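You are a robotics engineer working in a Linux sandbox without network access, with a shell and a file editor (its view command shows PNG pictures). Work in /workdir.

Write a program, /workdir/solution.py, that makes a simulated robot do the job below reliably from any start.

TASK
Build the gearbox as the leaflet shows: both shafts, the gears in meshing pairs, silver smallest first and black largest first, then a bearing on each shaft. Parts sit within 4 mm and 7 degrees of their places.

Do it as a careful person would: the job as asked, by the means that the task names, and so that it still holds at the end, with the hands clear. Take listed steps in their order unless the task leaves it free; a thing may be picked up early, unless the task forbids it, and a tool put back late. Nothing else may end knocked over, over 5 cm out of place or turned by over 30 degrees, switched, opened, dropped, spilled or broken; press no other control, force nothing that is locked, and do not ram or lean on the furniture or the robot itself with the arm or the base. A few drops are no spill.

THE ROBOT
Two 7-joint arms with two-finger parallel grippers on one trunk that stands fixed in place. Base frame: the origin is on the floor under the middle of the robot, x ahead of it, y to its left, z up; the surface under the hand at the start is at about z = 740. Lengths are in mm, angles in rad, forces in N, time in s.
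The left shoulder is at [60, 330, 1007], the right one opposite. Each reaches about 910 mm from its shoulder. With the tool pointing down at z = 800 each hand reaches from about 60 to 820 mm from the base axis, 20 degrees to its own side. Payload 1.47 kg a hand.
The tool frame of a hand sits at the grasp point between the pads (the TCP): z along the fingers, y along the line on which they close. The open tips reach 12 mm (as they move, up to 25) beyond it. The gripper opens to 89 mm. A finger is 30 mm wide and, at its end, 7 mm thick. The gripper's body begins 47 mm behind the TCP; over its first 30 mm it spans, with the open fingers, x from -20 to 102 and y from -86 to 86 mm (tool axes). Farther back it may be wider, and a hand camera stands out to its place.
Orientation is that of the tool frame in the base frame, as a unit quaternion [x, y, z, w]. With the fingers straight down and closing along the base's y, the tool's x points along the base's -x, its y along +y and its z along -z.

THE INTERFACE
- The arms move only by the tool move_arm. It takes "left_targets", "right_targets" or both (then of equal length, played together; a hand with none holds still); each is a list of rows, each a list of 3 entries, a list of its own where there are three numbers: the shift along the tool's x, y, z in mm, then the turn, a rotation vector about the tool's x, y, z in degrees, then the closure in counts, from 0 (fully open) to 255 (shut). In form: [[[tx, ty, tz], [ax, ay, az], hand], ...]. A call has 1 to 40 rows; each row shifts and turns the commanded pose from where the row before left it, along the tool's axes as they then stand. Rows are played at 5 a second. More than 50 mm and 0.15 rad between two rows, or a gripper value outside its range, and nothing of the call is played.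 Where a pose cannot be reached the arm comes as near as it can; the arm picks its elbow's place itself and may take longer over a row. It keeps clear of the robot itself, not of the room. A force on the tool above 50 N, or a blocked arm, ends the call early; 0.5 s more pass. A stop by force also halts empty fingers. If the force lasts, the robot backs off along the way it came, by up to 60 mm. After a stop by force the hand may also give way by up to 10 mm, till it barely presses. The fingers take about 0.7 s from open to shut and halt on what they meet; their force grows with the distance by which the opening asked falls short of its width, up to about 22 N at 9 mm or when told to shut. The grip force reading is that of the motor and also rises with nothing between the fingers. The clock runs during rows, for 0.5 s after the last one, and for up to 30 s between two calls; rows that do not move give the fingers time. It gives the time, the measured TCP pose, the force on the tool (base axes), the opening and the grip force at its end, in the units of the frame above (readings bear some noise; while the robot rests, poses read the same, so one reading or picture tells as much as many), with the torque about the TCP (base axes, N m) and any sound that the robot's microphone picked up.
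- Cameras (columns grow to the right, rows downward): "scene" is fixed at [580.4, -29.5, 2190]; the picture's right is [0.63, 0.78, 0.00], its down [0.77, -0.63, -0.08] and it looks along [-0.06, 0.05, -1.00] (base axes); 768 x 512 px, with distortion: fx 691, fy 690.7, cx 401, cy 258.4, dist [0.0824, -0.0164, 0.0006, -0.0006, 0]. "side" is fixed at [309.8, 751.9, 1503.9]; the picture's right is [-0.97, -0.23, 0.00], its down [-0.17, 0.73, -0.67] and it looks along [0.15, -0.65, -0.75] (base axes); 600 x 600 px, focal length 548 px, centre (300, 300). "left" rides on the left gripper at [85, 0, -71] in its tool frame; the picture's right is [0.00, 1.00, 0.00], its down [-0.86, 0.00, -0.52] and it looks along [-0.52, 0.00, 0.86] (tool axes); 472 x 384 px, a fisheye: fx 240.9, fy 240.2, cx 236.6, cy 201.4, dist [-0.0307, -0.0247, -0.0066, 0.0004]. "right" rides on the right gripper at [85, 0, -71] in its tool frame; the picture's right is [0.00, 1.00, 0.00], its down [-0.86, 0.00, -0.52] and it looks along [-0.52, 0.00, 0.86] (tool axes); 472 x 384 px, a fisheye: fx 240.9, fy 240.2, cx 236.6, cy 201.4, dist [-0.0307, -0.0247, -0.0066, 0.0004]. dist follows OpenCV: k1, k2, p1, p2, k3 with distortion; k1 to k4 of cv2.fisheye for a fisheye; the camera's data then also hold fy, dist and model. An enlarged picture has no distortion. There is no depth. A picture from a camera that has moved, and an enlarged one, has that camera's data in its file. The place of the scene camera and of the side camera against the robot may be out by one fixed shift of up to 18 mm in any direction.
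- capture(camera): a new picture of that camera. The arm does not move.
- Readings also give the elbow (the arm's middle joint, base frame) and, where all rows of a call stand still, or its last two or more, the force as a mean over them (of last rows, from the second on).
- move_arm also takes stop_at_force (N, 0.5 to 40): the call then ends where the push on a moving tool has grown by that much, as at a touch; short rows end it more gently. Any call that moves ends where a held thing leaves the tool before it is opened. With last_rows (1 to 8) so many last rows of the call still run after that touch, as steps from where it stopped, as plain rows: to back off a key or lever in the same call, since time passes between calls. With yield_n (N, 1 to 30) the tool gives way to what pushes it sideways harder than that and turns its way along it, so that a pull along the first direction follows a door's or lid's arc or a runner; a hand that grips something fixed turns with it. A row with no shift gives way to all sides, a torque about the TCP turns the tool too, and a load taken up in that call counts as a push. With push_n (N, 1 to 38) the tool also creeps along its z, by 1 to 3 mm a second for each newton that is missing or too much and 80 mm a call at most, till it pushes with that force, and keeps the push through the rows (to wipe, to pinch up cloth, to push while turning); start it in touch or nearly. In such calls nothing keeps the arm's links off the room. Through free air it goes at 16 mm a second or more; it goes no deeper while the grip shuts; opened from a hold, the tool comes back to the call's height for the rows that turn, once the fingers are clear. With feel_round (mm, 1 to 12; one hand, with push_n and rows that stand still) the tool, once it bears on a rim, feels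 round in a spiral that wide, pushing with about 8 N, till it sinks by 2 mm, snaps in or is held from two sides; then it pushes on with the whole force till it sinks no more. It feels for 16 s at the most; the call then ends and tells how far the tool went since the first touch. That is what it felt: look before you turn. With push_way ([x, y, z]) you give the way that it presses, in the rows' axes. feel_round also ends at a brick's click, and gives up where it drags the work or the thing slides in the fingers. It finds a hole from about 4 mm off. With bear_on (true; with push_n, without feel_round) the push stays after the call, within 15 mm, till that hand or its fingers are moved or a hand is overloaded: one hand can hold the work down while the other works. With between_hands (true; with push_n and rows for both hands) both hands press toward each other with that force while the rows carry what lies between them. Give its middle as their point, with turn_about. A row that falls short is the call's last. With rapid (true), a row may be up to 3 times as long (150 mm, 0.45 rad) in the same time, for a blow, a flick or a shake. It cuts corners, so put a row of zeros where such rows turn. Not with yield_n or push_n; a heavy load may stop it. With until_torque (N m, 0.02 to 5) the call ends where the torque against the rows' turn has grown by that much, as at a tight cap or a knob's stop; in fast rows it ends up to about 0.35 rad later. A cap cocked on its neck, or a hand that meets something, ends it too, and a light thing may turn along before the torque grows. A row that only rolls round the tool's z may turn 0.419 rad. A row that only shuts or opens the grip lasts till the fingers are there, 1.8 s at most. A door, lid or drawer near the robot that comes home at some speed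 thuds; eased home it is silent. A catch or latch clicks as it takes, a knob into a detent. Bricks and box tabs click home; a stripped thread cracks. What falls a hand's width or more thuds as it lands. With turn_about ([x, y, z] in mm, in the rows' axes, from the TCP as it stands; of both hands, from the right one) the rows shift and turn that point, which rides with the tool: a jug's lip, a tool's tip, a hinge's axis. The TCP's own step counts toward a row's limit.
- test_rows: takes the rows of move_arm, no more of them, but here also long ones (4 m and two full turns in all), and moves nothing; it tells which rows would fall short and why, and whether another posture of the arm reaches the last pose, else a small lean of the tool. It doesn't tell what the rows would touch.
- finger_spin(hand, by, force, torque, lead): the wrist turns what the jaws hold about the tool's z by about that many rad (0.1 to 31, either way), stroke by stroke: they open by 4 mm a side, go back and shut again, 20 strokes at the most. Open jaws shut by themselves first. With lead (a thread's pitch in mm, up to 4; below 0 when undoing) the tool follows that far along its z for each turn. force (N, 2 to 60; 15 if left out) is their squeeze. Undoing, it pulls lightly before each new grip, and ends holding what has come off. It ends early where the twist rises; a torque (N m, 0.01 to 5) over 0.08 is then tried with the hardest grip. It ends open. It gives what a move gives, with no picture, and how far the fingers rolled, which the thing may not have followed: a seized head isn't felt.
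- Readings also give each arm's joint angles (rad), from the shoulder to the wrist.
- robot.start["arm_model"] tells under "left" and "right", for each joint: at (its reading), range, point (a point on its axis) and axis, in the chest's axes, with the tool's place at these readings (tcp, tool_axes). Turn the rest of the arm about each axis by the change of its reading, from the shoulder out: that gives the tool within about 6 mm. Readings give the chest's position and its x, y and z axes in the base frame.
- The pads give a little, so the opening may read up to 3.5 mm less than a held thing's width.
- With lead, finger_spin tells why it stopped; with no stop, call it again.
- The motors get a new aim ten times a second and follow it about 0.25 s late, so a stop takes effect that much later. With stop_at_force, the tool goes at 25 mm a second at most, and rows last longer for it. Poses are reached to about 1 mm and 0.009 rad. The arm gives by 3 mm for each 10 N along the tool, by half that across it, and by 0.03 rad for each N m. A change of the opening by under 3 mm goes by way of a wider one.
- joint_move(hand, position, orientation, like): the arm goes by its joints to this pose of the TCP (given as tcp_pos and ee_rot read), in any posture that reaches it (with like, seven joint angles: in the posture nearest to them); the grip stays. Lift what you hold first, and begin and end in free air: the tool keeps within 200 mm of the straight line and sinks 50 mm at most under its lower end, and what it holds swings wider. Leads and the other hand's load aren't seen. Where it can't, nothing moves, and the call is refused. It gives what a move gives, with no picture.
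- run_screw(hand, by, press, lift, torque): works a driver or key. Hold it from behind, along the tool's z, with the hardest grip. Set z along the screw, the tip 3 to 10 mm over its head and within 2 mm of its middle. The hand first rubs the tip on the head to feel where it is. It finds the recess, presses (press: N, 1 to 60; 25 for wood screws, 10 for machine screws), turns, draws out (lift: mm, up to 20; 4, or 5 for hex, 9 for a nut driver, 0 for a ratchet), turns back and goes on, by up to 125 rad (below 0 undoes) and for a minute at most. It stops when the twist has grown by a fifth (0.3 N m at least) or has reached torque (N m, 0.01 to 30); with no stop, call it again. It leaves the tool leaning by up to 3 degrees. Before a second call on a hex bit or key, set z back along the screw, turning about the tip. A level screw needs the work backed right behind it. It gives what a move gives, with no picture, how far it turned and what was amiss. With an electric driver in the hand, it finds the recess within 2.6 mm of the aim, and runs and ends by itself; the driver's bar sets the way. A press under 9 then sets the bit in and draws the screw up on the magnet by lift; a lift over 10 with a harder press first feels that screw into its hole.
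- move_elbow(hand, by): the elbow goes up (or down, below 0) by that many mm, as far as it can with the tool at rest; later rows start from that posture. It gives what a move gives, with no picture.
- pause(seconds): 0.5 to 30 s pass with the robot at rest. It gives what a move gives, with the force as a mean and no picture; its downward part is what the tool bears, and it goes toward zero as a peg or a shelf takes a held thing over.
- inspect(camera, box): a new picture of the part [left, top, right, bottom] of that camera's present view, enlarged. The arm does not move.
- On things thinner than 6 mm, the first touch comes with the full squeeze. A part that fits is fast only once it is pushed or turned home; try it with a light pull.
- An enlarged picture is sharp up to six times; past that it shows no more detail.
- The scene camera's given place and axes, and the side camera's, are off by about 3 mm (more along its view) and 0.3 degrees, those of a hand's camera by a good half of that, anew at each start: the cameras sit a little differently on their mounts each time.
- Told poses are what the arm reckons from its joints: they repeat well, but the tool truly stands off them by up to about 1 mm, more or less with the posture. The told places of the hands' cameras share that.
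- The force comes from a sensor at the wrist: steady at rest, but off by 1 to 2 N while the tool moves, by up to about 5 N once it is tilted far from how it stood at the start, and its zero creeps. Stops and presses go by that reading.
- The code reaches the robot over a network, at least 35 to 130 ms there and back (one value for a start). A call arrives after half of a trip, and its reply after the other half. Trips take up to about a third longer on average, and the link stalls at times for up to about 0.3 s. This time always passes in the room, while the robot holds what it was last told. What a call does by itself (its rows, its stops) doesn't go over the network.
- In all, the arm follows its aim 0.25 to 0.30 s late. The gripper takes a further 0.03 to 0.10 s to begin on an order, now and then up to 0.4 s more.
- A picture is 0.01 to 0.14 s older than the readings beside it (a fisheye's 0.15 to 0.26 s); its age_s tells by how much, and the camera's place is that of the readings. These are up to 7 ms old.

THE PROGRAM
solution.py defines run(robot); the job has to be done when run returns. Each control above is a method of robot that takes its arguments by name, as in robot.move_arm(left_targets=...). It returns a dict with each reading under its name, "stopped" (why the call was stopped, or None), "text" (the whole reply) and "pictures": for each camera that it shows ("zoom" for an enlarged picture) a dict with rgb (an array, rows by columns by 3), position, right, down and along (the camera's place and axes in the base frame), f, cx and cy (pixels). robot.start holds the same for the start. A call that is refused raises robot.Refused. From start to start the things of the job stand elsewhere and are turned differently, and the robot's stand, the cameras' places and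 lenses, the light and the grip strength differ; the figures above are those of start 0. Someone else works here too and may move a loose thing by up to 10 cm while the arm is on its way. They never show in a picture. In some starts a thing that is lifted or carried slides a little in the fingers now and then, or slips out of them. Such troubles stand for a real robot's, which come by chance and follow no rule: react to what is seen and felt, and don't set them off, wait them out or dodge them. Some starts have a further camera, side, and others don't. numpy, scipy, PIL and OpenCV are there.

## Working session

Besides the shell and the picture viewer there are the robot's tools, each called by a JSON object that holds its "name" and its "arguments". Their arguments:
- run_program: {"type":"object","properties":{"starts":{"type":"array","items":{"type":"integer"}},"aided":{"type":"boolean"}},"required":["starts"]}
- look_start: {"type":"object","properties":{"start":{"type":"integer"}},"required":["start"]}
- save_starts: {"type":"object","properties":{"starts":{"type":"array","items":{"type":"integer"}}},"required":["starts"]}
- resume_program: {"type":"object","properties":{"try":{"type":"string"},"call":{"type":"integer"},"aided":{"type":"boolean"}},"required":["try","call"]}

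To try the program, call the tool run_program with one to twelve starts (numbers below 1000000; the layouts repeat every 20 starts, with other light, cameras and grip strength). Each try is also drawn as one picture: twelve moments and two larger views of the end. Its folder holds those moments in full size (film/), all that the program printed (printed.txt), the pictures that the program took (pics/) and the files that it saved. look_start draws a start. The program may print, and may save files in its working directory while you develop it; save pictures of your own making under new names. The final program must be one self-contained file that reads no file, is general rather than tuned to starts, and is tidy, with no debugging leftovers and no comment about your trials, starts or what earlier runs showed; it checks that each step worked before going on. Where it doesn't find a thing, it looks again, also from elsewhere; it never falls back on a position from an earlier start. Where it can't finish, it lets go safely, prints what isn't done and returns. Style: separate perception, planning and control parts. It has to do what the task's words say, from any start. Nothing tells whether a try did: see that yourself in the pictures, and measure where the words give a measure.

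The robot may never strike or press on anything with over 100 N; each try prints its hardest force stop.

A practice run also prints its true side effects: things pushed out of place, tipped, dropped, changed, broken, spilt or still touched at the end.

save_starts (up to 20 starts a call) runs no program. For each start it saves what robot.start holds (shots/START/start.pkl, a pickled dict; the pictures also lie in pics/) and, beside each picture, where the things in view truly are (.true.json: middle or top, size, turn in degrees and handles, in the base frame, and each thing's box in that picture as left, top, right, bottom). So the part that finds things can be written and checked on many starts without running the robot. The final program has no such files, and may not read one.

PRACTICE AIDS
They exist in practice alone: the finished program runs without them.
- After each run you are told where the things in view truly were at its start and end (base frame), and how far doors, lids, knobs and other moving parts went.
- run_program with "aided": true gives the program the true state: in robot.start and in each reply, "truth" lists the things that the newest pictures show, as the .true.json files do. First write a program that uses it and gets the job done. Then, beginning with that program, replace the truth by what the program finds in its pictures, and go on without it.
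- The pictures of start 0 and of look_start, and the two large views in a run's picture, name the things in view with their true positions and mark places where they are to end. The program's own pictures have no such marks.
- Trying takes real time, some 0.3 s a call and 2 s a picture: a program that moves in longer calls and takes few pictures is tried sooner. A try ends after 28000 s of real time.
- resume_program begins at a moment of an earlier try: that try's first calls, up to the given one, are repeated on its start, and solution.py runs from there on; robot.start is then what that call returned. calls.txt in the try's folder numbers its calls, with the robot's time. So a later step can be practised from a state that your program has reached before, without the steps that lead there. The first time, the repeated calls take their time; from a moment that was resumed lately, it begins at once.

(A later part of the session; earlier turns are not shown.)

{"name": "run_program", "arguments": {"starts": [76,77,78,79,109,70,72,73]}}

```text
start 76: the program ran to its end; ended at 556 s after 353 calls; force stops 0; side effects: none; picture: runs/021_start76/film.png
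truly, at the start (base frame, mm): crankcase half middle [468.0, 102.0, 768.0], turned -87.0 degrees; main shaft middle [528.0, 387.0, 805.0], turned -90.0 degrees; smallest silver gear middle [502.0, 287.0, 756.0], turned -176.0 degrees; small silver gear middle [350.0, 117.0, 747.0], turned 108.0 degrees; large silver gear middle [311.0, 260.0, 754.0], turned -143.0 degrees; largest silver gear middle [380.0, 487.0, 747.0], turned 140.0 degrees; ball bearing middle [587.0, 24.0, 745.0], turned 155.0 degrees; lay shaft middle [528.0, -207.0, 800.0], turned -90.0 degrees; largest black gear middle [498.0, -305.0, 747.0], turned -74.0 degrees; large black gear middle [324.0, 21.0, 747.0], turned -21.0 degrees; small black gear middle [309.0, -325.0, 747.0], turned -47.0 degrees; smallest black gear middle [478.0, -117.0, 756.0], turned -8.0 degrees; ball bearing middle [556.0, -160.0, 754.0], turned -84.0 degrees; lay shaft board middle [440.0, -165.0, 755.0], turned -90.0 degrees; main shaft board middle [440.0, 345.0, 755.0], turned -90.0 degrees; oily cotton waste middle [717.0, -184.0, 756.0]
truly, at the end (base frame, mm): crankcase half middle [468.0, 102.0, 768.0], turned -87.0 degrees; main shaft middle [469.0, 80.0, 810.0], turned -87.0 degrees; smallest silver gear middle [469.0, 80.0, 786.0], turned -176.0 degrees; small silver gear middle [469.0, 80.0, 800.0], turned 162.0 degrees; large silver gear middle [469.0, 80.0, 814.0], turned 63.0 degrees; largest silver gear middle [469.0, 80.0, 828.0], turned 147.0 degrees; ball bearing middle [469.0, 80.0, 840.0], turned -85.0 degrees; lay shaft middle [471.0, 40.0, 805.0], turned -86.0 degrees; largest black gear middle [470.0, 40.0, 786.0], turned -31.0 degrees; large black gear middle [471.0, 40.0, 800.0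], turned -157.0 degrees; small black gear middle [471.0, 40.0, 814.0], turned 16.0 degrees; smallest black gear middle [471.0, 40.0, 828.0], turned -23.0 degrees; ball bearing middle [471.0, 40.0, 840.0], turned 172.0 degrees; fallen leaf middle [305.0, 592.0, 742.0], turned -125.0 degrees; fallen leaf middle [370.0, 680.0, 742.0], turned 153.0 degrees
truly, parts that move: choke knob slides from 0 (shut) to 13 (open) mm: 0 at the start, 0 to 0 on the way, 0 at the end
The gearbox is built.

start 77: the program ran to its end; ended at 612 s after 414 calls; force stops 0; side effects: none; picture: runs/021_start77/film.png
truly, at the start (base frame, mm): crankcase half middle [464.0, 33.0, 768.0], turned -90.0 degrees; main shaft middle [528.0, 337.0, 805.0], turned -90.0 degrees; smallest silver gear middle [424.0, 433.0, 747.0], turned 152.0 degrees; small silver gear middle [431.0, 304.0, 756.0], turned -109.0 degrees; large silver gear middle [475.0, 211.0, 756.0], turned 94.0 degrees; largest silver gear middle [316.0, 335.0, 756.0], turned -105.0 degrees; ball bearing middle [573.0, 49.0, 745.0], turned 2.0 degrees; lay shaft middle [528.0, -257.0, 800.0], turned -90.0 degrees; largest black gear middle [328.0, 99.0, 747.0], turned -48.0 degrees; large black gear middle [443.0, -234.0, 756.0], turned -107.0 degrees; small black gear middle [400.0, -352.0, 747.0], turned 149.0 degrees; smallest black gear middle [519.0, -338.0, 747.0], turned -156.0 degrees; ball bearing middle [598.0, -168.0, 745.0], turned -105.0 degrees; lay shaft board middle [440.0, -215.0, 755.0], turned -90.0 degrees; main shaft board middle [440.0, 295.0, 755.0], turned -90.0 degrees; oily cotton waste middle [717.0, -234.0, 756.0]
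truly, at the end (base frame, mm): crankcase half middle [464.0, 33.0, 768.0], turned -90.0 degrees; main shaft middle [464.0, 11.0, 810.0], turned -93.0 degrees; smallest silver gear middle [464.0, 11.0, 786.0], turned 137.0 degrees; small silver gear middle [464.0, 11.0, 800.0], turned -87.0 degrees; large silver gear middle [464.0, 11.0, 814.0], turned 89.0 degrees; largest silver gear middle [464.0, 11.0, 828.0], turned -107.0 degrees; ball bearing middle [464.0, 10.0, 840.0], turned -50.0 degrees; lay shaft middle [464.0, -30.0, 805.0], turned -172.0 degrees; largest black gear middle [464.0, -30.0, 786.0], turned -133.0 degrees; large black gear middle [464.0, -30.0, 800.0], turned 126.0 degrees; small black gear middle [464.0, -29.0, 814.0], turned 159.0 degrees; smallest black gear middle [464.0, -30.0, 828.0], turned -140.0 degrees; ball bearing middle [464.0, -30.0, 840.0], turned 0.0 degrees; fallen leaf middle [305.0, 542.0, 742.0], turned -125.0 degrees; fallen leaf middle [370.0, 630.0, 742.0], turned 153.0 degrees
truly, parts that move: choke knob slides from 0 (shut) to 13 (open) mm: 0 at the start, 0 to 0 on the way, 0 at the end
small silver gear on the main seat: the small silver gear slipped out of the fingers
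large black gear on the lay seat: the large black gear slipped out of the fingers
The gearbox is built.

start 78: the program ran to its end; ended at 563 s after 354 calls; force stops 0; side effects: none; picture: runs/021_start78/film.png
truly, at the start (base frame, mm): crankcase half middle [453.0, -95.0, 768.0], turned -92.0 degrees; main shaft middle [528.0, 187.0, 805.0], turned -90.0 degrees; smallest silver gear middle [468.0, 112.0, 756.0], turned 145.0 degrees; small silver gear middle [303.0, -13.0, 747.0], turned -5.0 degrees; large silver gear middle [332.0, -171.0, 747.0], turned -171.0 degrees; largest silver gear middle [419.0, 227.0, 756.0], turned 80.0 degrees; ball bearing middle [573.0, 58.0, 751.0], turned 11.0 degrees; lay shaft middle [528.0, -407.0, 800.0], turned -90.0 degrees; largest black gear middle [321.0, -246.0, 747.0], turned -108.0 degrees; large black gear middle [320.0, -91.0, 747.0], turned 46.0 degrees; small black gear middle [514.0, -332.0, 756.0], turned 156.0 degrees; smallest black gear middle [321.0, -407.0, 756.0], turned -25.0 degrees; ball bearing middle [583.0, -107.0, 745.0], turned 63.0 degrees; main shaft board middle [440.0, 145.0, 755.0], turned -90.0 degrees; pebble middle [562.0, 297.0, 742.0], turned -40.0 degrees; sweet wrapper middle [583.0, 309.0, 740.0], its own corners [[561.0, 306.0, 740.0], [599.0, 295.0, 740.0], [605.0, 312.0, 740.0], [567.0, 324.0, 740.0]], 100% lying open
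truly, at the end (base frame, mm): crankcase half middle [453.0, -95.0, 768.0], turned -92.0 degrees; main shaft middle [452.0, -117.0, 810.0], turned -30.0 degrees; smallest silver gear middle [452.0, -117.0, 786.0], turned 151.0 degrees; small silver gear middle [452.0, -118.0, 800.0], turned 178.0 degrees; large silver gear middle [452.0, -117.0, 814.0], turned 50.0 degrees; largest silver gear middle [452.0, -117.0, 828.0], turned 78.0 degrees; ball bearing middle [450.0, -158.0, 840.0], turned 134.0 degrees; lay shaft middle [450.0, -157.0, 805.0], turned -96.0 degrees; largest black gear middle [450.0, -158.0, 786.0], turned -103.0 degrees; large black gear middle [450.0, -157.0, 800.0], turned -159.0 degrees; small black gear middle [451.0, -158.0, 814.0], turned -14.0 degrees; smallest black gear middle [450.0, -158.0, 828.0], turned -10.0 degrees; ball bearing middle [452.0, -117.0, 840.0], turned -86.0 degrees; fallen leaf middle [370.0, 480.0, 742.0], turned 153.0 degrees; fallen leaf middle [305.0, 392.0, 742.0], turned -125.0 degrees
truly, parts that move: choke knob slides from 0 (shut) to 13 (open) mm: 0 at the start, 0 to 0 on the way, 0 at the end
The gearbox is built.

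start 79: the program ran to its end; ended at 737 s after 464 calls; force stops 0; side effects: none; picture: runs/021_start79/film.png
truly, at the start (base frame, mm): crankcase half middle [460.0, -60.0, 768.0], turned -90.0 degrees; main shaft middle [528.0, 237.0, 805.0], turned -90.0 degrees; smallest silver gear middle [330.0, 130.0, 756.0], turned 165.0 degrees; small silver gear middle [360.0, 272.0, 756.0], turned -146.0 degrees; large silver gear middle [385.0, 102.0, 753.0], turned -8.0 degrees; largest silver gear middle [312.0, 54.0, 747.0], turned 116.0 degrees; ball bearing middle [609.0, 165.0, 745.0], turned 75.0 degrees; lay shaft middle [528.0, -357.0, 800.0], turned -90.0 degrees; largest black gear middle [449.0, -471.0, 747.0], turned 145.0 degrees; large black gear middle [322.0, -267.0, 756.0], turned -40.0 degrees; small black gear middle [307.0, -94.0, 747.0], turned -18.0 degrees; smallest black gear middle [347.0, -376.0, 756.0], turned 46.0 degrees; ball bearing middle [573.0, -281.0, 753.0], turned 33.0 degrees; lay shaft board middle [440.0, -315.0, 755.0], turned -90.0 degrees; main shaft board middle [440.0, 195.0, 755.0], turned -90.0 degrees; oily cotton waste middle [717.0, -334.0, 756.0]
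truly, at the end (base frame, mm): crankcase half middle [460.0, -60.0, 768.0], turned -90.0 degrees; main shaft middle [460.0, -82.0, 810.0], turned -23.0 degrees; smallest silver gear middle [460.0, -82.0, 786.0], turned -102.0 degrees; small silver gear middle [460.0, -82.0, 800.0], turned 114.0 degrees; large silver gear middle [460.0, -82.0, 814.0], turned -15.0 degrees; largest silver gear middle [460.0, -82.0, 828.0], turned -84.0 degrees; ball bearing middle [460.0, -82.0, 840.0], turned 22.0 degrees; lay shaft middle [460.0, -122.0, 805.0], turned -166.0 degrees; largest black gear middle [460.0, -123.0, 786.0], turned -151.0 degrees; large black gear middle [460.0, -122.0, 800.0], turned -38.0 degrees; small black gear middle [460.0, -123.0, 814.0], turned -72.0 degrees; smallest black gear middle [460.0, -123.0, 828.0], turned -7.0 degrees; ball bearing middle [460.0, -122.0, 840.0], turned -53.0 degrees; fallen leaf middle [370.0, 530.0, 742.0], turned 153.0 degrees; fallen leaf middle [305.0, 442.0, 742.0], turned -125.0 degrees
truly, parts that move: choke knob slides from 0 (shut) to 13 (open) mm: 0 at the start, 0 to 0 on the way, 0 at the end
largest black gear on the lay seat: the largest black gear slipped out of the fingers
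small silver gear on the main seat: the small silver gear slipped out of the fingers
small silver gear on the main seat: the small silver gear slipped out of the fingers
small silver gear on the main seat: the small silver gear slipped out of the fingers
smallest black gear on the lay seat: the smallest black gear slipped out of the fingers
The gearbox is built.

start 109: the program ran to its end; ended at 555 s after 344 calls; force stops 0; side effects: none; picture: runs/021_start109/film.png
truly, at the start (base frame, mm): crankcase half middle [521.0, -140.0, 768.0], turned -89.0 degrees; main shaft middle [578.0, 137.0, 805.0], turned -90.0 degrees; smallest silver gear middle [339.0, 112.0, 747.0], turned 176.0 degrees; small silver gear middle [453.0, 249.0, 747.0], turned 141.0 degrees; large silver gear middle [363.0, 49.0, 756.0], turned -67.0 degrees; largest silver gear middle [492.0, 53.0, 756.0], turned -21.0 degrees; ball bearing middle [574.0, 283.0, 745.0], turned -123.0 degrees; lay shaft middle [578.0, -457.0, 800.0], turned -90.0 degrees; largest black gear middle [381.0, -165.0, 747.0], turned 30.0 degrees; large black gear middle [394.0, -267.0, 747.0], turned -83.0 degrees; small black gear middle [517.0, -581.0, 747.0], turned -111.0 degrees; smallest black gear middle [369.0, -348.0, 756.0], turned -31.0 degrees; ball bearing middle [647.0, -228.0, 745.0], turned -40.0 degrees; main shaft board middle [490.0, 95.0, 755.0], turned -90.0 degrees; sweet wrapper middle [633.0, 259.0, 740.0], its own corners [[611.0, 256.0, 740.0], [649.0, 245.0, 740.0], [655.0, 262.0, 740.0], [617.0, 274.0, 740.0]], 100% lying open; fallen leaf middle [355.0, 342.0, 742.0], turned -125.0 degrees
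truly, at the end (base frame, mm): crankcase half middle [521.0, -140.0, 768.0], turned -89.0 degrees; main shaft middle [522.0, -162.0, 810.0], turned -22.0 degrees; smallest silver gear middle [522.0, -162.0, 786.0], turned -85.0 degrees; small silver gear middle [521.0, -161.0, 800.0], turned 92.0 degrees; large silver gear middle [522.0, -162.0, 814.0], turned 89.0 degrees; largest silver gear middle [522.0, -161.0, 828.0], turned 147.0 degrees; ball bearing middle [522.0, -201.0, 840.0], turned 159.0 degrees; lay shaft middle [522.0, -202.0, 805.0], turned -88.0 degrees; largest black gear middle [522.0, -202.0, 786.0], turned -79.0 degrees; large black gear middle [522.0, -201.0, 800.0], turned -36.0 degrees; small black gear middle [522.0, -202.0, 814.0], turned 76.0 degrees; smallest black gear middle [523.0, -202.0, 828.0], turned 153.0 degrees; ball bearing middle [522.0, -162.0, 840.0], turned 171.0 degrees; fallen leaf middle [420.0, 430.0, 742.0], turned 153.0 degrees; fallen leaf middle [355.0, 342.0, 742.0], turned -125.0 degrees
The gearbox is built.

start 70: the program ran to its end; ended at 642 s after 425 calls; force stops 0; side effects: none; picture: runs/021_start70/film.png
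truly, at the start (base frame, mm): crankcase half middle [362.0, -87.0, 768.0], turned 33.0 degrees; main shaft middle [478.0, 187.0, 805.0], turned -90.0 degrees; smallest silver gear middle [326.0, 216.0, 756.0], turned 41.0 degrees; small silver gear middle [235.0, 129.0, 747.0], turned -11.0 degrees; large silver gear middle [446.0, 245.0, 750.0], turned -153.0 degrees; largest silver gear middle [469.0, 109.0, 756.0], turned -82.0 degrees; ball bearing middle [549.0, 15.0, 745.0], turned -127.0 degrees; lay shaft middle [478.0, -407.0, 800.0], turned -90.0 degrees; largest black gear middle [306.0, -391.0, 756.0], turned 76.0 degrees; large black gear middle [325.0, -542.0, 747.0], turned 109.0 degrees; small black gear middle [400.0, -270.0, 753.0], turned 129.0 degrees; smallest black gear middle [310.0, -309.0, 756.0], turned 43.0 degrees; ball bearing middle [562.0, -275.0, 745.0], turned -40.0 degrees; gearbox leaflet middle [693.0, 26.0, 873.0], turned -90.0 degrees; main shaft board middle [390.0, 145.0, 755.0], turned -90.0 degrees; lay shaft board middle [390.0, -365.0, 755.0], turned -90.0 degrees
truly, at the end (base frame, mm): crankcase half middle [362.0, -87.0, 768.0], turned 33.0 degrees; main shaft middle [381.0, -75.0, 810.0], turned 43.0 degrees; smallest silver gear middle [381.0, -75.0, 786.0], turned -12.0 degrees; small silver gear middle [381.0, -75.0, 800.0], turned -149.0 degrees; large silver gear middle [380.0, -75.0, 814.0], turned 166.0 degrees; largest silver gear middle [380.0, -75.0, 828.0], turned -121.0 degrees; ball bearing middle [414.0, -54.0, 840.0], turned 113.0 degrees; lay shaft middle [414.0, -53.0, 805.0], turned -125.0 degrees; largest black gear middle [414.0, -54.0, 786.0], turned 67.0 degrees; large black gear middle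 [414.0, -53.0, 800.0], turned 176.0 degrees; small black gear middle [414.0, -53.0, 814.0], turned 66.0 degrees; smallest black gear middle [414.0, -53.0, 828.0], turned -70.0 degrees; ball bearing middle [381.0, -75.0, 840.0], turned 27.0 degrees; fallen leaf middle [320.0, 480.0, 742.0], turned 153.0 degrees; fallen leaf middle [255.0, 392.0, 742.0], turned -125.0 degrees; lay shaft board middle [390.0, -365.0, 755.0], turned -90.0 degrees
truly, parts that move: choke knob slides from 0 (shut) to 13 (open) mm: 0 at the start, 0 to 0 on the way, 0 at the end
large black gear on the lay seat: the large black gear slipped out of the fingers
smallest black gear on the lay seat: the smallest black gear slipped out of the fingers
smallest black gear on the lay seat: the smallest black gear slipped out of the fingers
The gearbox is built.

start 72: the program ran to its end; ended at 610 s after 386 calls; force stops 0; side effects: none; picture: runs/021_start72/film.png
truly, at the start (base frame, mm): crankcase half middle [510.0, -60.0, 768.0], turned -90.0 degrees; main shaft middle [578.0, 237.0, 805.0], turned -90.0 degrees; smallest silver gear middle [371.0, 150.0, 756.0], turned -115.0 degrees; small silver gear middle [354.0, -42.0, 747.0], turned 89.0 degrees; large silver gear middle [473.0, 167.0, 756.0], turned -148.0 degrees; largest silver gear middle [497.0, 356.0, 747.0], turned -71.0 degrees; ball bearing middle [632.0, 26.0, 745.0], turned -73.0 degrees; lay shaft middle [578.0, -357.0, 800.0], turned -90.0 degrees; largest black gear middle [511.0, -349.0, 756.0], turned 61.0 degrees; large black gear middle [379.0, -169.0, 747.0], turned -48.0 degrees; small black gear middle [513.0, -461.0, 747.0], turned 120.0 degrees; smallest black gear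 middle [336.0, -323.0, 747.0], turned -176.0 degrees; ball bearing middle [661.0, -234.0, 745.0], turned -111.0 degrees; main shaft board middle [490.0, 195.0, 755.0], turned -90.0 degrees; lay shaft board middle [490.0, -315.0, 755.0], turned -90.0 degrees; gearbox leaflet middle [791.0, 86.0, 873.0], turned -96.0 degrees
truly, at the end (base frame, mm): crankcase half middle [510.0, -60.0, 768.0], turned -90.0 degrees; main shaft middle [510.0, -82.0, 810.0], turned -91.0 degrees; smallest silver gear middle [510.0, -82.0, 786.0], turned 35.0 degrees; small silver gear middle [510.0, -82.0, 800.0], turned -80.0 degrees; large silver gear middle [510.0, -82.0, 814.0], turned -158.0 degrees; largest silver gear middle [510.0, -82.0, 828.0], turned -67.0 degrees; ball bearing middle [510.0, -122.0, 840.0], turned 7.0 degrees; lay shaft middle [510.0, -122.0, 805.0], turned -97.0 degrees; largest black gear middle [510.0, -122.0, 786.0], turned -29.0 degrees; large black gear middle [510.0, -122.0, 800.0], turned -165.0 degrees; small black gear middle [510.0, -122.0, 814.0], turned 124.0 degrees; smallest black gear middle [510.0, -122.0, 828.0], turned 92.0 degrees; ball bearing middle [510.0, -82.0, 840.0], turned 65.0 degrees; fallen leaf middle [420.0, 530.0, 742.0], turned 153.0 degrees; fallen leaf middle [355.0, 442.0, 742.0], turned -125.0 degrees
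truly, parts that move: choke knob slides from 0 (shut) to 13 (open) mm: 0 at the start, 0 to 0 on the way, 0 at the end
smallest silver gear on the main seat: the fingers closed to 0 mm, not on the smallest silver gear
The gearbox is built.

start 73: the program ran to its end; ended at 958 s after 561 calls; force stops 0; side effects: none; picture: runs/021_start73/film.png
truly, at the start (base frame, mm): crankcase half middle [559.0, -18.0, 768.0], turned 93.0 degrees; main shaft middle [628.0, 287.0, 805.0], turned -90.0 degrees; smallest silver gear middle [525.0, 170.0, 756.0], turned 18.0 degrees; small silver gear middle [383.0, 270.0, 747.0], turned 32.0 degrees; large silver gear middle [438.0, -25.0, 747.0], turned -10.0 degrees; largest silver gear middle [531.0, 287.0, 756.0], turned -109.0 degrees; ball bearing middle [670.0, 164.0, 752.0], turned 55.0 degrees; lay shaft middle [645.0, -319.0, 800.0], turned -91.0 degrees; largest black gear middle [433.0, -100.0, 747.0], turned -103.0 degrees; large black gear middle [564.0, -229.0, 756.0], turned -68.0 degrees; small black gear middle [542.0, -436.0, 747.0], turned -93.0 degrees; smallest black gear middle [422.0, -378.0, 747.0], turned 53.0 degrees; ball bearing middle [704.0, -144.0, 745.0], turned 101.0 degrees; main shaft board middle [540.0, 245.0, 755.0], turned -90.0 degrees; lay shaft board middle [558.0, -275.0, 755.0], turned -91.0 degrees; fallen leaf middle [405.0, 492.0, 742.0], turned -125.0 degrees
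truly, at the end (base frame, mm): crankcase half middle [559.0, -18.0, 768.0], turned 93.0 degrees; main shaft middle [558.0, 4.0, 810.0], turned -166.0 degrees; smallest silver gear middle [558.0, 4.0, 786.0], turned 12.0 degrees; small silver gear middle [558.0, 4.0, 800.0], turned -43.0 degrees; large silver gear middle [558.0, 4.0, 814.0], turned 132.0 degrees; largest silver gear middle [558.0, 4.0, 828.0], turned -121.0 degrees; ball bearing middle [556.0, 44.0, 840.0], turned -38.0 degrees; lay shaft middle [556.0, 44.0, 805.0], turned -10.0 degrees; largest black gear middle [556.0, 44.0, 786.0], turned -42.0 degrees; large black gear middle [556.0, 44.0, 800.0], turned 116.0 degrees; small black gear middle [556.0, 44.0, 814.0], turned 75.0 degrees; smallest black gear middle [556.0, 44.0, 828.0], turned 145.0 degrees; ball bearing middle [558.0, 4.0, 840.0], turned 92.0 degrees; fallen leaf middle [405.0, 492.0, 742.0], turned -125.0 degrees; fallen leaf middle [470.0, 580.0, 742.0], turned 153.0 degrees
largest black gear on the lay seat: the largest black gear slipped out of the fingers
largest black gear on the lay seat: the largest black gear has to be laid down and gripped anew
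largest black gear on the lay seat: the largest black gear slipped out of the fingers
smallest black gear on the lay seat: the smallest black gear slipped out of the fingers
smallest black gear on the lay seat: the fingers closed to 0 mm, not on the smallest black gear
The gearbox is built.
```

```bash
cd /workdir; for r in runs/021_*; do echo == $r; grep -a "unwind" $r/log.txt | sed -E 's/.*unwind t([0-9]+) .* j (.*) el ([0-9]+) (.*)/t\1 j \2 el \3 \4/' | cut -c1-110 | head -4; grep -ac "can_follow NO" $r/log.txt; done; cat dev/rec.sh
```

```text
== runs/021_start109
t6 j -1.0 -0.5 -0.1 2.3 -0.1 1.3 -2.4 el 1287 time: 5.9 left_tcp_pos: [199.5, 630.6, 1031.0] left_ee_rot: [0.7
t11 j -0.6 -0.6 -0.5 2.3 -0.2 1.4 -2.5 el 1279 time: 11.4 left_tcp_pos: [199.6, 630.3, 1030.6] left_ee_rot: [0
t47 j -0.9 -0.5 -0.2 2.3 -0.1 1.3 0.5 el 1286 time: 47.2 left_tcp_pos: [199.6, 630.3, 1030.7] left_ee_rot: [0.
t108 j -0.4 -0.6 -0.6 2.3 -0.3 1.4 0.5 el 1269 time: 108.1 left_tcp_pos: [200.5, 631.2, 1030.4] left_ee_rot: [
0
== runs/021_start70
t6 j -1.0 -0.5 -0.1 2.3 -0.1 1.3 -2.4 el 1287 time: 5.8 left_tcp_pos: [200.1, 629.9, 1030.5] left_ee_rot: [0.7
t9 j -1.1 -0.5 -0.0 2.3 -0.0 1.3 2.0 el 1289 time: 9.3 left_tcp_pos: [200.1, 630.4, 1030.5] left_ee_rot: [0.79
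t88 j -0.4 -0.6 -0.6 2.3 -0.3 1.4 -1.9 el 1272 time: 87.7 left_tcp_pos: [200.4, 630.7, 1030.2] left_ee_rot: [0
t136 j -0.9 -0.5 -0.2 2.3 -0.1 1.3 -1.8 el 1286 time: 136.5 left_tcp_pos: [200.2, 630.8, 1030.3] left_ee_rot: 
0
== runs/021_start72
t6 j -1.0 -0.5 -0.1 2.3 -0.1 1.3 -2.4 el 1288 time: 5.6 left_tcp_pos: [199.6, 630.8, 1030.0] left_ee_rot: [0.7
t11 j -0.4 -0.6 -0.6 2.3 -0.3 1.4 -2.7 el 1272 time: 10.7 left_tcp_pos: [199.3, 630.5, 1030.3] left_ee_rot: [0
t87 j -0.5 -0.6 -0.5 2.3 -0.3 1.4 1.0 el 1273 time: 87.3 left_tcp_pos: [200.6, 629.4, 1030.3] left_ee_rot: [0.
t136 j -0.9 -0.5 -0.2 2.3 -0.1 1.3 0.5 el 1286 time: 135.8 left_tcp_pos: [200.6, 629.5, 1030.2] left_ee_rot: [
0
== runs/021_start73
t6 j -0.6 -0.6 -0.5 2.3 -0.2 1.4 -2.5 el 1279 time: 5.5 left_tcp_pos: [200.3, 630.4, 1030.3] left_ee_rot: [-0.
t11 j -0.5 -0.6 -0.5 2.3 -0.3 1.3 -2.5 el 1277 time: 11.0 left_tcp_pos: [199.6, 630.4, 1030.4] left_ee_rot: [-
t81 j -1.0 -0.5 -0.1 2.3 -0.1 1.3 -2.4 el 1289 time: 80.8 left_tcp_pos: [200.1, 630.3, 1028.0] left_ee_rot: [0
t137 j -1.0 -0.5 -0.1 2.3 -0.1 1.3 -2.4 el 1287 time: 137.4 left_tcp_pos: [199.9, 630.3, 1028.2] left_ee_rot: 
0
== runs/021_start76
t6 j -0.6 -0.6 -0.4 2.3 -0.2 1.3 -2.5 el 1281 time: 5.7 left_tcp_pos: [199.1, 630.1, 1028.6] left_ee_rot: [-0.
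t12 j -1.0 -0.5 -0.1 2.3 -0.1 1.3 -2.4 el 1288 time: 11.6 left_tcp_pos: [199.5, 630.0, 1029.1] left_ee_rot: [-
t82 j -0.9 -0.5 -0.2 2.3 -0.1 1.3 0.5 el 1287 time: 82.5 left_tcp_pos: [200.0, 630.2, 1028.2] left_ee_rot: [0.
t142 j -0.4 -0.6 -0.6 2.3 -0.3 1.4 0.7 el 1273 time: 142.0 left_tcp_pos: [199.7, 630.1, 1028.4] left_ee_rot: [
0
== runs/021_start77
t6 j -0.7 -0.5 -0.3 2.3 -0.2 1.3 -2.3 el 1283 time: 5.5 left_tcp_pos: [198.9, 629.7, 1030.7] left_ee_rot: [0.7
t11 j -0.6 -0.6 -0.5 2.3 -0.3 1.3 -2.5 el 1278 time: 10.9 left_tcp_pos: [198.9, 629.7, 1030.6] left_ee_rot: [0
t77 j -0.9 -0.5 -0.2 2.3 -0.1 1.3 0.5 el 1287 time: 77.3 left_tcp_pos: [199.8, 629.5, 1031.5] left_ee_rot: [0.
t129 j -0.9 -0.5 -0.2 2.3 -0.1 1.3 0.5 el 1285 time: 128.7 left_tcp_pos: [199.7, 629.5, 1031.4] left_ee_rot: [
0
== runs/021_start78
t6 j -0.7 -0.5 -0.3 2.3 -0.2 1.3 -2.3 el 1283 time: 5.5 left_tcp_pos: [198.9, 629.5, 1029.7] left_ee_rot: [0.7
t11 j -0.5 -0.6 -0.5 2.3 -0.3 1.3 -2.7 el 1277 time: 10.6 left_tcp_pos: [198.7, 629.5, 1030.0] left_ee_rot: [0
t86 j -1.1 -0.5 -0.0 2.3 -0.0 1.3 0.2 el 1288 time: 86.1 left_tcp_pos: [199.8, 630.6, 1029.5] left_ee_rot: [0.
t135 j -0.9 -0.5 -0.2 2.3 -0.1 1.3 0.5 el 1288 time: 134.8 left_tcp_pos: [200.3, 630.2, 1029.4] left_ee_rot: [
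0
== runs/021_start79
t6 j -0.7 -0.5 -0.3 2.3 -0.2 1.3 -2.3 el 1284 time: 5.6 left_tcp_pos: [198.9, 629.4, 1030.3] left_ee_rot: [0.7
t11 j -0.6 -0.6 -0.4 2.3 -0.2 1.3 -2.5 el 1282 time: 11.1 left_tcp_pos: [198.6, 629.5, 1030.1] left_ee_rot: [0
t86 j -1.1 -0.5 0.0 2.3 0.0 1.3 0.2 el 1287 time: 85.6 left_tcp_pos: [199.9, 629.9, 1030.1] left_ee_rot: [0.79
t138 j -1.1 -0.5 -0.1 2.3 -0.0 1.3 0.5 el 1289 time: 138.2 left_tcp_pos: [199.9, 629.9, 1030.1] left_ee_rot: [
1
#!/bin/bash
# rec.sh run: the recoveries in short
awk '/DROP|!! /{on=1} on&&/DROP|!! (pick|fit|find|fetch|choose|approach|play|check)|search_closely|approach|set_down|MISS|FAILED|survey|check OK|stopped/{print NR": "$0} /check OK/{on=0}' /workdir/runs/$1/log.txt | sed -e 's/  */ /g' -e 's/stopped in row \([0-9]*\).*/STOP/' -e 's/ of \[<[a-z ]*[^>]*>, <[a-z ]*\([^>]*\)>.*/ 2nd \1/' | cut -c1-${W:-230}
```

View /workdir/runs/021_start73/film.png

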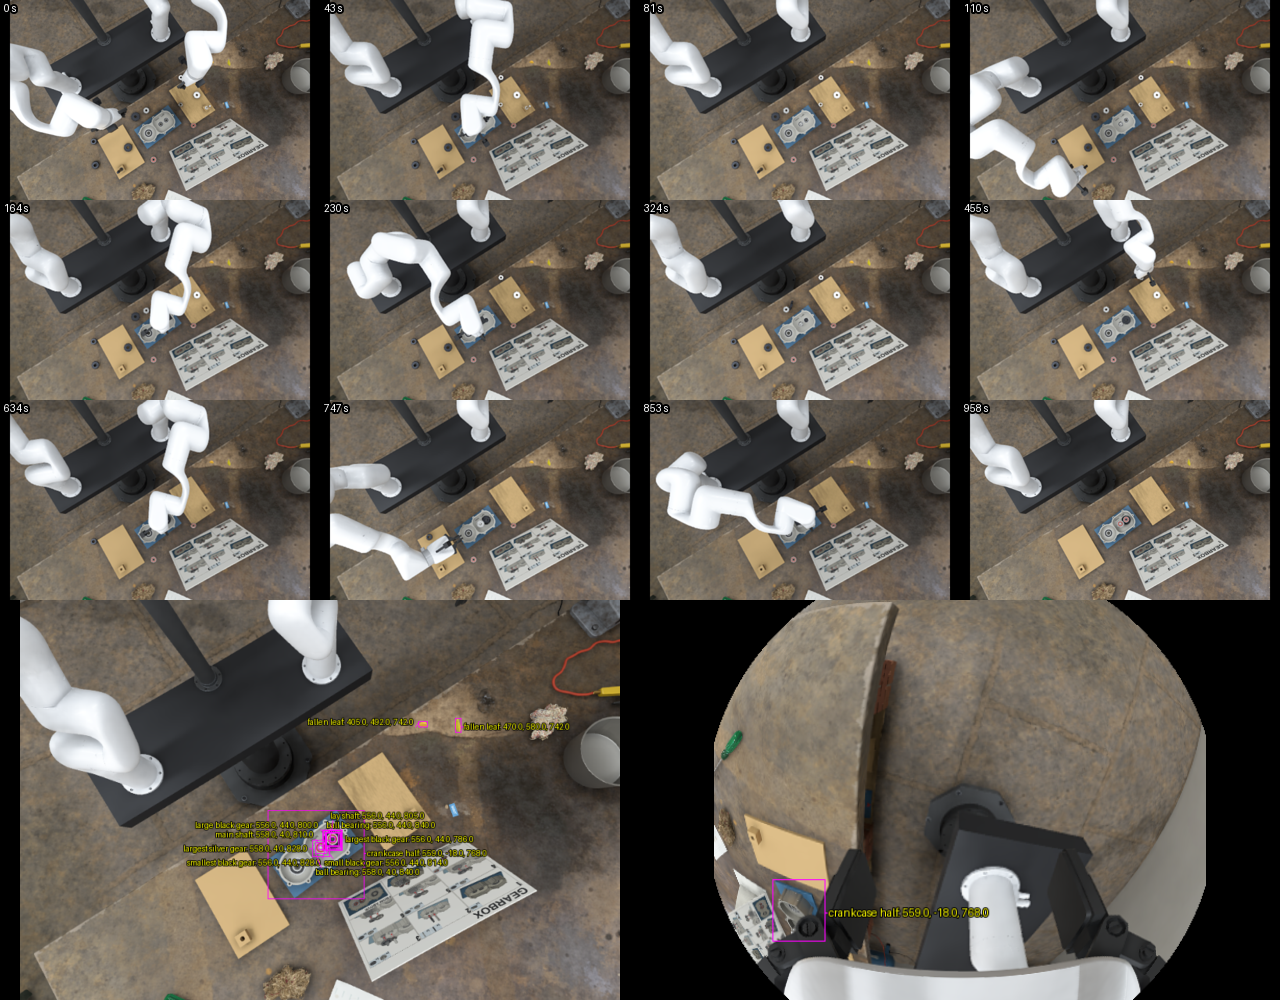

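```bash
cd /workdir; for s in 73 79 70 77; do echo == $s; W=200 dev/rec.sh 021_start$s; done
```

```text
== 73
134: !! play Lost('the largest black gear slipped out of the fingers')
141: check FAILED
160: search_closely largest black gear at [556.35 22.7 791. ] -> None 2nd [526.5 19.92 793.57] tilt 38.3 yaw 54.8 sc 0.23
169: search_closely largest black gear at [561.62 -84.77 791. ] -> None 2nd [ 540.77 -113.65 833.32] tilt 38.7 yaw 120.6 sc 0.29
174: survey case <[557.33 2.72 776. ] tilt 0.0 yaw 92.8> leaflet <[740.86 165.65 740. ] tilt 0.0 yaw -6.5> shift [-0.25 3.65 0.86]
207: search_closely largest black gear at [437. 7. 759.] -> <largest black gear [431.05 19.24 768.99] tilt 89.9 yaw 131.5 sc 0.44> 2nd [432.03 -21.39 746.18] tilt 9.8 yaw -81.2 sc 0.27
211: approach [<[417.43 34.5 798.88] tilt 34.4 yaw -48.1>, <largest black gear [431.05 19.24 768.99] tilt 89.9 yaw 131.5 sc 0.44>] w 10+16
217: !! play Lost('the largest black gear slipped out of the fingers')
218: !! set_down Lost('the largest black gear slipped out of the fingers')
232: approach [<[563.79 231.98 772.57] tilt 0.0 yaw 135.7>, <largest black gear [563.79 231.98 756. ] tilt 0.0 yaw 132.4 sc 0.73>] w 58+16
253: check OK largest black gear on the lay seat <[557.04 44.81 786.66] tilt 0.3 yaw 132.6> off [0.41 0.41 0.66] cpu 138 mem 327
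423: !! play Lost('the smallest black gear slipped out of the fingers')
431: check FAILED
450: search_closely smallest black gear at [ 504.9 -112.4 747. ] -> None 2nd [ 500.24 -132.67 718.02] tilt 45.7 yaw -154.5 sc 0.23
459: search_closely smallest black gear at [561.74 -84.39 791. ] -> <smallest black gear [ 560.96 -100.52 806.7 ] tilt 62.2 yaw 89.4 sc 0.45> 2nd [ 560.45 -118.5 801.9 ] tilt 55.1 yaw 142.2 sc 0.33
463: approach [<[ 560.86 -113.81 822.74] tilt 62.2 yaw 89.4>, <smallest black gear [ 560.96 -100.52 806.7 ] tilt 62.2 yaw 89.4 sc 0.45>] w 40+16
466: !! pick Setback('the fingers closed to 0 mm, not on the smallest black gear')
487: search_closely smallest black gear at [561.74 -84.39 791. ] -> None 2nd [569.27 -84.94 771.97] tilt 79.1 yaw -34.4 sc 0.35
496: search_closely smallest black gear at [556.31 23.07 791. ] -> None 2nd [534.53 -21.26 800.5 ] tilt 50.6 yaw 118.3 sc 0.29
502: survey case <[557.32 3.1 776. ] tilt 0.0 yaw 92.9> leaflet <[740.86 165.65 740. ] tilt 0.0 yaw -6.5> shift [-0.25 3.65 0.86]
512: approach [<[ 450.75 -289.44 775.24] tilt 0.0 yaw -4.3>, <smallest black gear [ 450.75 -289.44 756. ] tilt 0.0 yaw -24.3 sc 0.64>] w 40+16
534: check OK smallest black gear on the lay seat <[555.4 42.71 828.11] tilt 0.3 yaw -16.4> off [-0.12 -0.13 0.11] cpu 226 mem 354
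== 79
133: !! play Lost('the largest black gear slipped out of the fingers')
134: !! pick Lost('the largest black gear slipped out of the fingers')
145: approach [<[ 448.35 -470.11 763.57] tilt 0.0 yaw -151.5>, <largest black gear [ 448.35 -470.11 747. ] tilt 0.0 yaw -148.2 sc 0.67>] w 58+16
166: check OK largest black gear on the lay seat <[ 460.29 -121.94 786.25] tilt 0.3 yaw -96.7> off [-0.24 -0.05 0.25] cpu 51 mem 310
183: !! play Lost('the small silver gear slipped out of the fingers')
204: approach [<[359.68 264.46 775.61] tilt 0.0 yaw -89.2>, <small silver gear [359.58 272.46 756. ] tilt 0.0 yaw -100.5 sc 0.66>] w 36+16
209: !! play Lost('the small silver gear slipped out of the fingers')
216: check FAILED
229: approach [<[403.53 144.91 775.61] tilt 0.0 yaw -113.3>, <small silver gear [403.53 144.91 756. ] tilt 0.0 yaw -124.5 sc 0.70>] w 36+16
234: !! play Lost('the small silver gear slipped out of the fingers')
248: approach [<[398.14 148.5 775.61] tilt 0.0 yaw -115.4>, <small silver gear [397.29 146.7 756. ] tilt 0.0 yaw -104.2 sc 0.69>] w 36+16
269: check OK small silver gear on the main seat <[459.28 -81.61 800.05] tilt 0.2 yaw 91.3> off [-0.27 0.16 0.05] cpu 76 mem 310
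412: !! play Lost('the smallest black gear slipped out of the fingers')
426: approach [<[ 377.47 -316.44 775.24] tilt 0.0 yaw -70.0>, <smallest black gear [ 377.47 -316.44 756. ] tilt 0.0 yaw -70.0 sc 0.62>] w 40+16
447: check OK smallest black gear on the lay seat <[ 460.3 -122.27 828.34] tilt 0.4 yaw -86.4> off [-0.35 -0.32 0.34] cpu 121 mem 310
== 70
200: !! play Lost('the large black gear slipped out of the fingers')
220: approach [<[ 347.5 -369.09 773.65] tilt 0.0 yaw -37.2>, <large black gear [ 347.5 -369.09 756. ] tilt 0.0 yaw -29.7 sc 0.62>] w 52+16
241: check OK large black gear on the lay seat <[415.59 -53.96 799.92] tilt 0.1 yaw 25.4> off [-0.14 -0.07 -0.08] cpu 60 mem 311
357: !! play Lost('the smallest black gear slipped out of the fingers')
364: check FAILED
383: approach [<[ 390.56 -208.98 766.24] tilt 0.0 yaw -58.6>, <smallest black gear [ 390.56 -208.98 747. ] tilt 0.0 yaw -78.6 sc 0.52>] w 40+16
388: !! play Lost('the smallest black gear slipped out of the fingers')
395: check FAILED
404: approach [<[ 402.48 -200.3 766.24] tilt 0.0 yaw -57.8>, <smallest black gear [ 402.48 -200.3 747. ] tilt 0.0 yaw -37.8 sc 0.53>] w 40+16
425: check OK smallest black gear on the lay seat <[415.24 -53.69 828.22] tilt 0.1 yaw 110.6> off [0.01 0.07 0.22] cpu 106 mem 311
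== 77
182: !! play Lost('the small silver gear slipped out of the fingers')
196: approach [<[421.82 304.04 775.61] tilt 0.0 yaw 57.2>, <small silver gear [421.82 304.04 756. ] tilt 0.0 yaw 46.0 sc 0.74>] w 36+16
217: check OK small silver gear on the main seat <[464.42 10.66 800.78] tilt 0.1 yaw 92.4> off [0.23 0.04 0.78] cpu 70 mem 334
243: !! play Lost('the large black gear slipped out of the fingers')
244: !! pick Lost('the large black gear slipped out of the fingers')
255: approach [<[ 440.45 -234.11 773.65] tilt 0.0 yaw 34.8>, <large black gear [ 440.45 -234.11 756. ] tilt 0.0 yaw 42.3 sc 0.73>] w 52+16
276: check OK large black gear on the lay seat <[464.09 -30.41 801.16] tilt 0.4 yaw -84.6> off [-0.18 -0.9 1.16] cpu 90 mem 334
```

```bash
cd /workdir; sed -n '128,134p;198,219p;418,424p;450,468p' runs/021_start73/log.txt | sed -e 's/  */ /g' | cut -c1-260; cat dev/v.py
```

```text
 choose 906 options, best 13.3, took 13.3
 approach [<[ 432.46 -101.19 763.57] tilt 0.0 yaw 54.3>, <largest black gear [ 432.46 -101.19 747. ] tilt 0.0 yaw 57.7 sc 0.55>] w 58+16
 play r t206 n17 <[ 432.46 -101.19 763.57] tilt 0.0 yaw 54.3> err [-0.06 -0.41 -0.27]/0.6 j -1.5 -0.6 2.1 2.3 0.8 0.7 -1.0 el 1236 F [-0. -0. -0.] op 73.9 
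 play r t207 n1 <[ 432.46 -101.19 763.57] tilt 0.0 yaw 54.3> err [-0.16 -0.51 -0.27]/0.5 j -1.5 -0.6 2.1 2.3 0.8 0.7 -1.0 el 1236 F [-0. -0. -0.] op 57.7 
 play r t208 n4 <[ 432.46 -101.19 793.57] tilt 0.0 yaw 54.3> err [ 0.54 -0.21 -0.77]/0.6 j -1.4 -0.5 2.0 2.3 0.7 0.8 -0.9 el 1248 F [ 0. -0. -2.] op 57.7 
 pick <[ 0.64 -0. 16.29] tilt 0.5 yaw -3.4>
 !! play Lost('the largest black gear slipped out of the fingers')
 examine nothing at <None [528. 159. 759.] tilt 0.0 yaw 0.0 sc 1.10>
 play l t348 n25 <[414.5 45.97 915. ] tilt 0.0 yaw 120.0> err [-0.6 0.43 0.4 ]/0.3 j -1.1 -1.1 1.4 2.1 1.1 1.5 2.0 el 1141 F [ 0. 1. -1.] op 87.9 
 look_at v047
 play l t354 n17 <[480.47 18.65 915. ] tilt 0.0 yaw 15.0> err [-0.27 -0.05 0.1 ]/0.5 j -1.7 -0.4 2.2 1.9 0.3 1.1 0.7 el 1270 F [-0. 1. -1.] op 87.9 
 look_at v048
 play l t358 n17 <[437. -38. 915.] tilt 0.0 yaw -90.0> err [ 1. 0.1 -0.5]/0.2 j -1.8 -0.3 2.5 1.9 0.2 1.0 -0.9 el 1274 F [-0. 1. -1.] op 87.9 
 look_at v049
 play l t362 n13 <[393.53 -4.65 915. ] tilt 0.0 yaw -165.0> err [ 0.07 -0.15 0.7 ]/0.3 j -1.8 -0.1 2.6 2.1 0.0 1.0 -2.1 el 1296 F [ 0. 1. -0.] op 87.9 
 look_at v050
 search_closely largest black gear at [437. 7. 759.] -> <largest black gear [431.05 19.24 768.99] tilt 89.9 yaw 131.5 sc 0.44> of [<largest black gear [431.05 19.24 768.99] tilt 89.9 yaw 131.5 sc 0.44>, <largest black gear [432.03 -21.39 746.18] tilt 9.8 yaw -
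 find <largest black gear [431.05 19.24 768.99] tilt 89.9 yaw 131.5 sc 0.44>
 choose 355 options, best 75.6, took 76.1
 play l t383 n24 <[393. 61.88 852.53] tilt 34.4 yaw -48.1> err [-0.5 -0.18 0.27]/0.5 j -1.5 0.2 2.1 2.8 0.0 -0.2 -0.3 el 1300 F [-1. 1. -2.] op 25.5 
 approach [<[417.43 34.5 798.88] tilt 34.4 yaw -48.1>, <largest black gear [431.05 19.24 768.99] tilt 89.9 yaw 131.5 sc 0.44>] w 10+16
 play l t388 n18 <[417.43 34.5 798.88] tilt 34.4 yaw -48.1> err [ 0.47 0.6 -1.08]/0.5 j -0.1 0.3 0.8 2.7 0.3 -0.4 -0.5 el 1274 F [-1. 1. -1.] op 25.5 
 play l t389 n1 <[417.43 34.5 798.88] tilt 34.4 yaw -48.1> err [ 0.67 0.4 -0.48]/0.4 j -0.1 0.3 0.8 2.7 0.3 -0.4 -0.5 el 1273 F [-1. 1. 0.] op 10.1 
 play l t390 n4 <[417.43 34.5 810.88] tilt 34.4 yaw -48.1> err [-0.43 0.9 -0.98]/0.5 j -0.2 0.3 0.9 2.7 0.3 -0.3 -0.5 el 1281 F [-1. 1. -3.] op 10.1 
 play l t392 n4 <[417.43 34.5 840.88] tilt 34.4 yaw -48.1> err [ 0.47 1. -0.88]/0.3 j -0.5 0.2 1.2 2.7 0.1 -0.2 -0.3 el 1293 F [-1. 1. -3.] op 10.1 
 pick <[ 0.39 0. 35.74] tilt 90.0 yaw -0.0>
 !! play Lost('the largest black gear slipped out of the fingers')
 !! set_down Lost('the largest black gear slipped out of the fingers')
 play l t397 n1 <[ 537.2 231.7 1010.2] tilt 0.0 yaw -44.9> err [0. 0. 0.]/0.1 j -1.8 -0.1 1.9 1.9 0.1 1.2 -0.6 el 1297 F [-0. 1. -1.] op 8.1 
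 approach [<[ 420.66 -378.88 766.24] tilt 0.0 yaw 73.6>, <smallest black gear [ 420.66 -378.88 747. ] tilt 0.0 yaw 93.6 sc 0.46>] w 40+16
 play r t663 n18 <[ 420.66 -378.88 766.24] tilt 0.0 yaw 73.6> err [ 0.44 0.68 -0.64]/0.4 j -0.1 0.1 -0.1 2.6 0.0 0.4 -1.4 el 1294 F [-0. -0. 0.] op 55.7 
 play r t665 n1 <[ 420.66 -378.88 766.24] tilt 0.0 yaw 73.6> err [ 0.44 0.68 -0.54]/0.4 j -0.1 0.1 -0.1 2.6 0.0 0.4 -1.4 el 1294 F [-0. 0. 0.] op 39.2 
 play r t667 n4 <[ 420.66 -378.88 796.24] tilt 0.0 yaw 73.6> err [ 0.34 0.88 -0.24]/0.3 j -0.1 -0.0 -0.1 2.6 0.0 0.5 -1.4 el 1300 F [ 0. -0. -0.] op 39.2 
 pick <[-0.85 -0. 18.7 ] tilt 0.2 yaw -20.1>
 !! play Lost('the smallest black gear slipped out of the fingers')
 play r t670 n1 <[ 504.9 -112.4 904.7] tilt 0.6 yaw 80.5> err [ 1.4 -5.7 0.7]/0.7 j 0.2 0.2 0.2 2.0 -0.0 1.0 -0.9 el 1289 F [-0. -0. 0.] op 8.1 
 search_closely smallest black gear at [ 504.9 -112.4 747. ] -> None of [<smallest black gear [559.03 -81.9 769.93] tilt 21.0 yaw 89.1 sc 0.38>, <smallest black gear [ 500.24 -132.67 718.02] tilt 45.7 yaw -154.5 sc 0.23>, <smallest black gear [ 546.29 -136.94 
 play r t711 n7 <[ 561.74 -129.39 915. ] tilt 0.0 yaw -90.0> err [ 0.16 -1.11 0. ]/0.8 j 0.4 0.3 -0.0 1.8 0.0 1.0 2.0 el 1274 F [-0. -0. 0.] op 88.5 
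 look_at v101
 play r t715 n15 <[606.74 -84.39 915. ] tilt 0.0 yaw -0.0> err [ 0.96 -0.91 0.4 ]/0.8 j 0.3 0.5 0.2 1.5 -0.1 1.1 0.5 el 1241 F [-0. -0. -0.] op 88.5 
 look_at v102
 play r t719 n15 <[561.74 -39.39 915. ] tilt 0.0 yaw 90.0> err [-0.04 0.69 0.5 ]/0.6 j 0.1 0.4 0.5 1.7 -0.2 1.1 -0.9 el 1250 F [ 0. -0. 0.] op 88.5 
 look_at v103
 play r t722 n15 <[516.74 -84.39 915. ] tilt 0.0 yaw 180.0> err [-0.54 0.99 0.7 ]/0.9 j -0.2 0.3 0.7 1.9 -0.2 1.0 -2.5 el 1278 F [ 0. -0. 0.] op 88.5 
 look_at v104
 search_closely smallest black gear at [561.74 -84.39 791. ] -> <smallest black gear [ 560.96 -100.52 806.7 ] tilt 62.2 yaw 89.4 sc 0.45> of [<smallest black gear [ 560.96 -100.52 806.7 ] tilt 62.2 yaw 89.4 sc 0.45>, <smallest black gear [ 560.45 -118.5 801.9 
 find <smallest black gear [ 560.96 -100.52 806.7 ] tilt 62.2 yaw 89.4 sc 0.45>
 choose 185 options, best 18.1, took 18.1
 play r t739 n25 <[ 560.39 -171.31 853.04] tilt 62.2 yaw 89.4> err [-0.79 -0.69 -0.84]/0.8 j -0.6 0.5 0.6 2.0 1.0 1.0 -2.4 el 1235 F [ 0. -1. 0.] op 55.7 
 approach [<[ 560.86 -113.81 822.74] tilt 62.2 yaw 89.4>, <smallest black gear [ 560.96 -100.52 806.7 ] tilt 62.2 yaw 89.4 sc 0.45>] w 40+16
 play r t743 n18 <[ 560.86 -113.81 822.74] tilt 62.2 yaw 89.4> err [1.14 0.71 0.36]/0.7 j -0.5 0.6 0.6 2.0 1.1 0.9 -2.4 el 1218 F [-0. -1. 0.] op 55.7 
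 play r t744 n1 <[ 560.86 -113.81 822.74] tilt 62.2 yaw 89.4> err [1.04 0.61 0.36]/0.7 j -0.5 0.6 0.6 2.0 1.1 0.9 -2.4 el 1218 F [-0. -1. 0.] op 0.0 
 !! pick Setback('the fingers closed to 0 mm, not on the smallest black gear')
 play r t746 n1 <[ 560.86 -113.81 822.74] tilt 62.2 yaw 89.4> err [1.04 0.61 0.36]/0.7 j -0.5 0.6 0.6 2.0 1.1 0.9 -2.4 el 1218 F [ 0. -1. 0.] op 8.1 
 play r t747 n6 <[ 560.68 -135.92 905. ] tilt 62.2 yaw 89.4> err [0.52 0.22 0. ]/0.8 j -0.6 0.4 0.6 2.1 1.1 1.0 -2.2 el 1257 F [ 0. -1. 0.] op 8.1 
exec(open('/workdir/dev/lib.py').read())
def vload(run,n):
    p,m,t,h=load(f'/workdir/runs/{run}/v{int(n):03d}.pkl')
    return View(p,m and Pose(*m)),Pose(*t),h and Pose(*h)
if __name__=='__main__' and len(sys.argv)>2:
    ims=[vload(sys.argv[1],n)[0].picture['rgb'].copy() for n in sys.argv[2:]]
    for im,n in zip(ims,sys.argv[2:]): cv2.putText(im,n,(5,20),0,0.6,(255,255,0),2)
    S=float(os.environ.get('S',0.75))
    sheet([cv2.resize(i,None,fx=S,fy=S,interpolation=cv2.INTER_AREA) for i in ims],min(len(ims),int(os.environ.get('C',5))))
```

```bash
cd /workdir; C=4 S=0.7 python3 dev/v.py 021_start73 47 48 49 50 101 102 103 104
```

```text
(no output)
```

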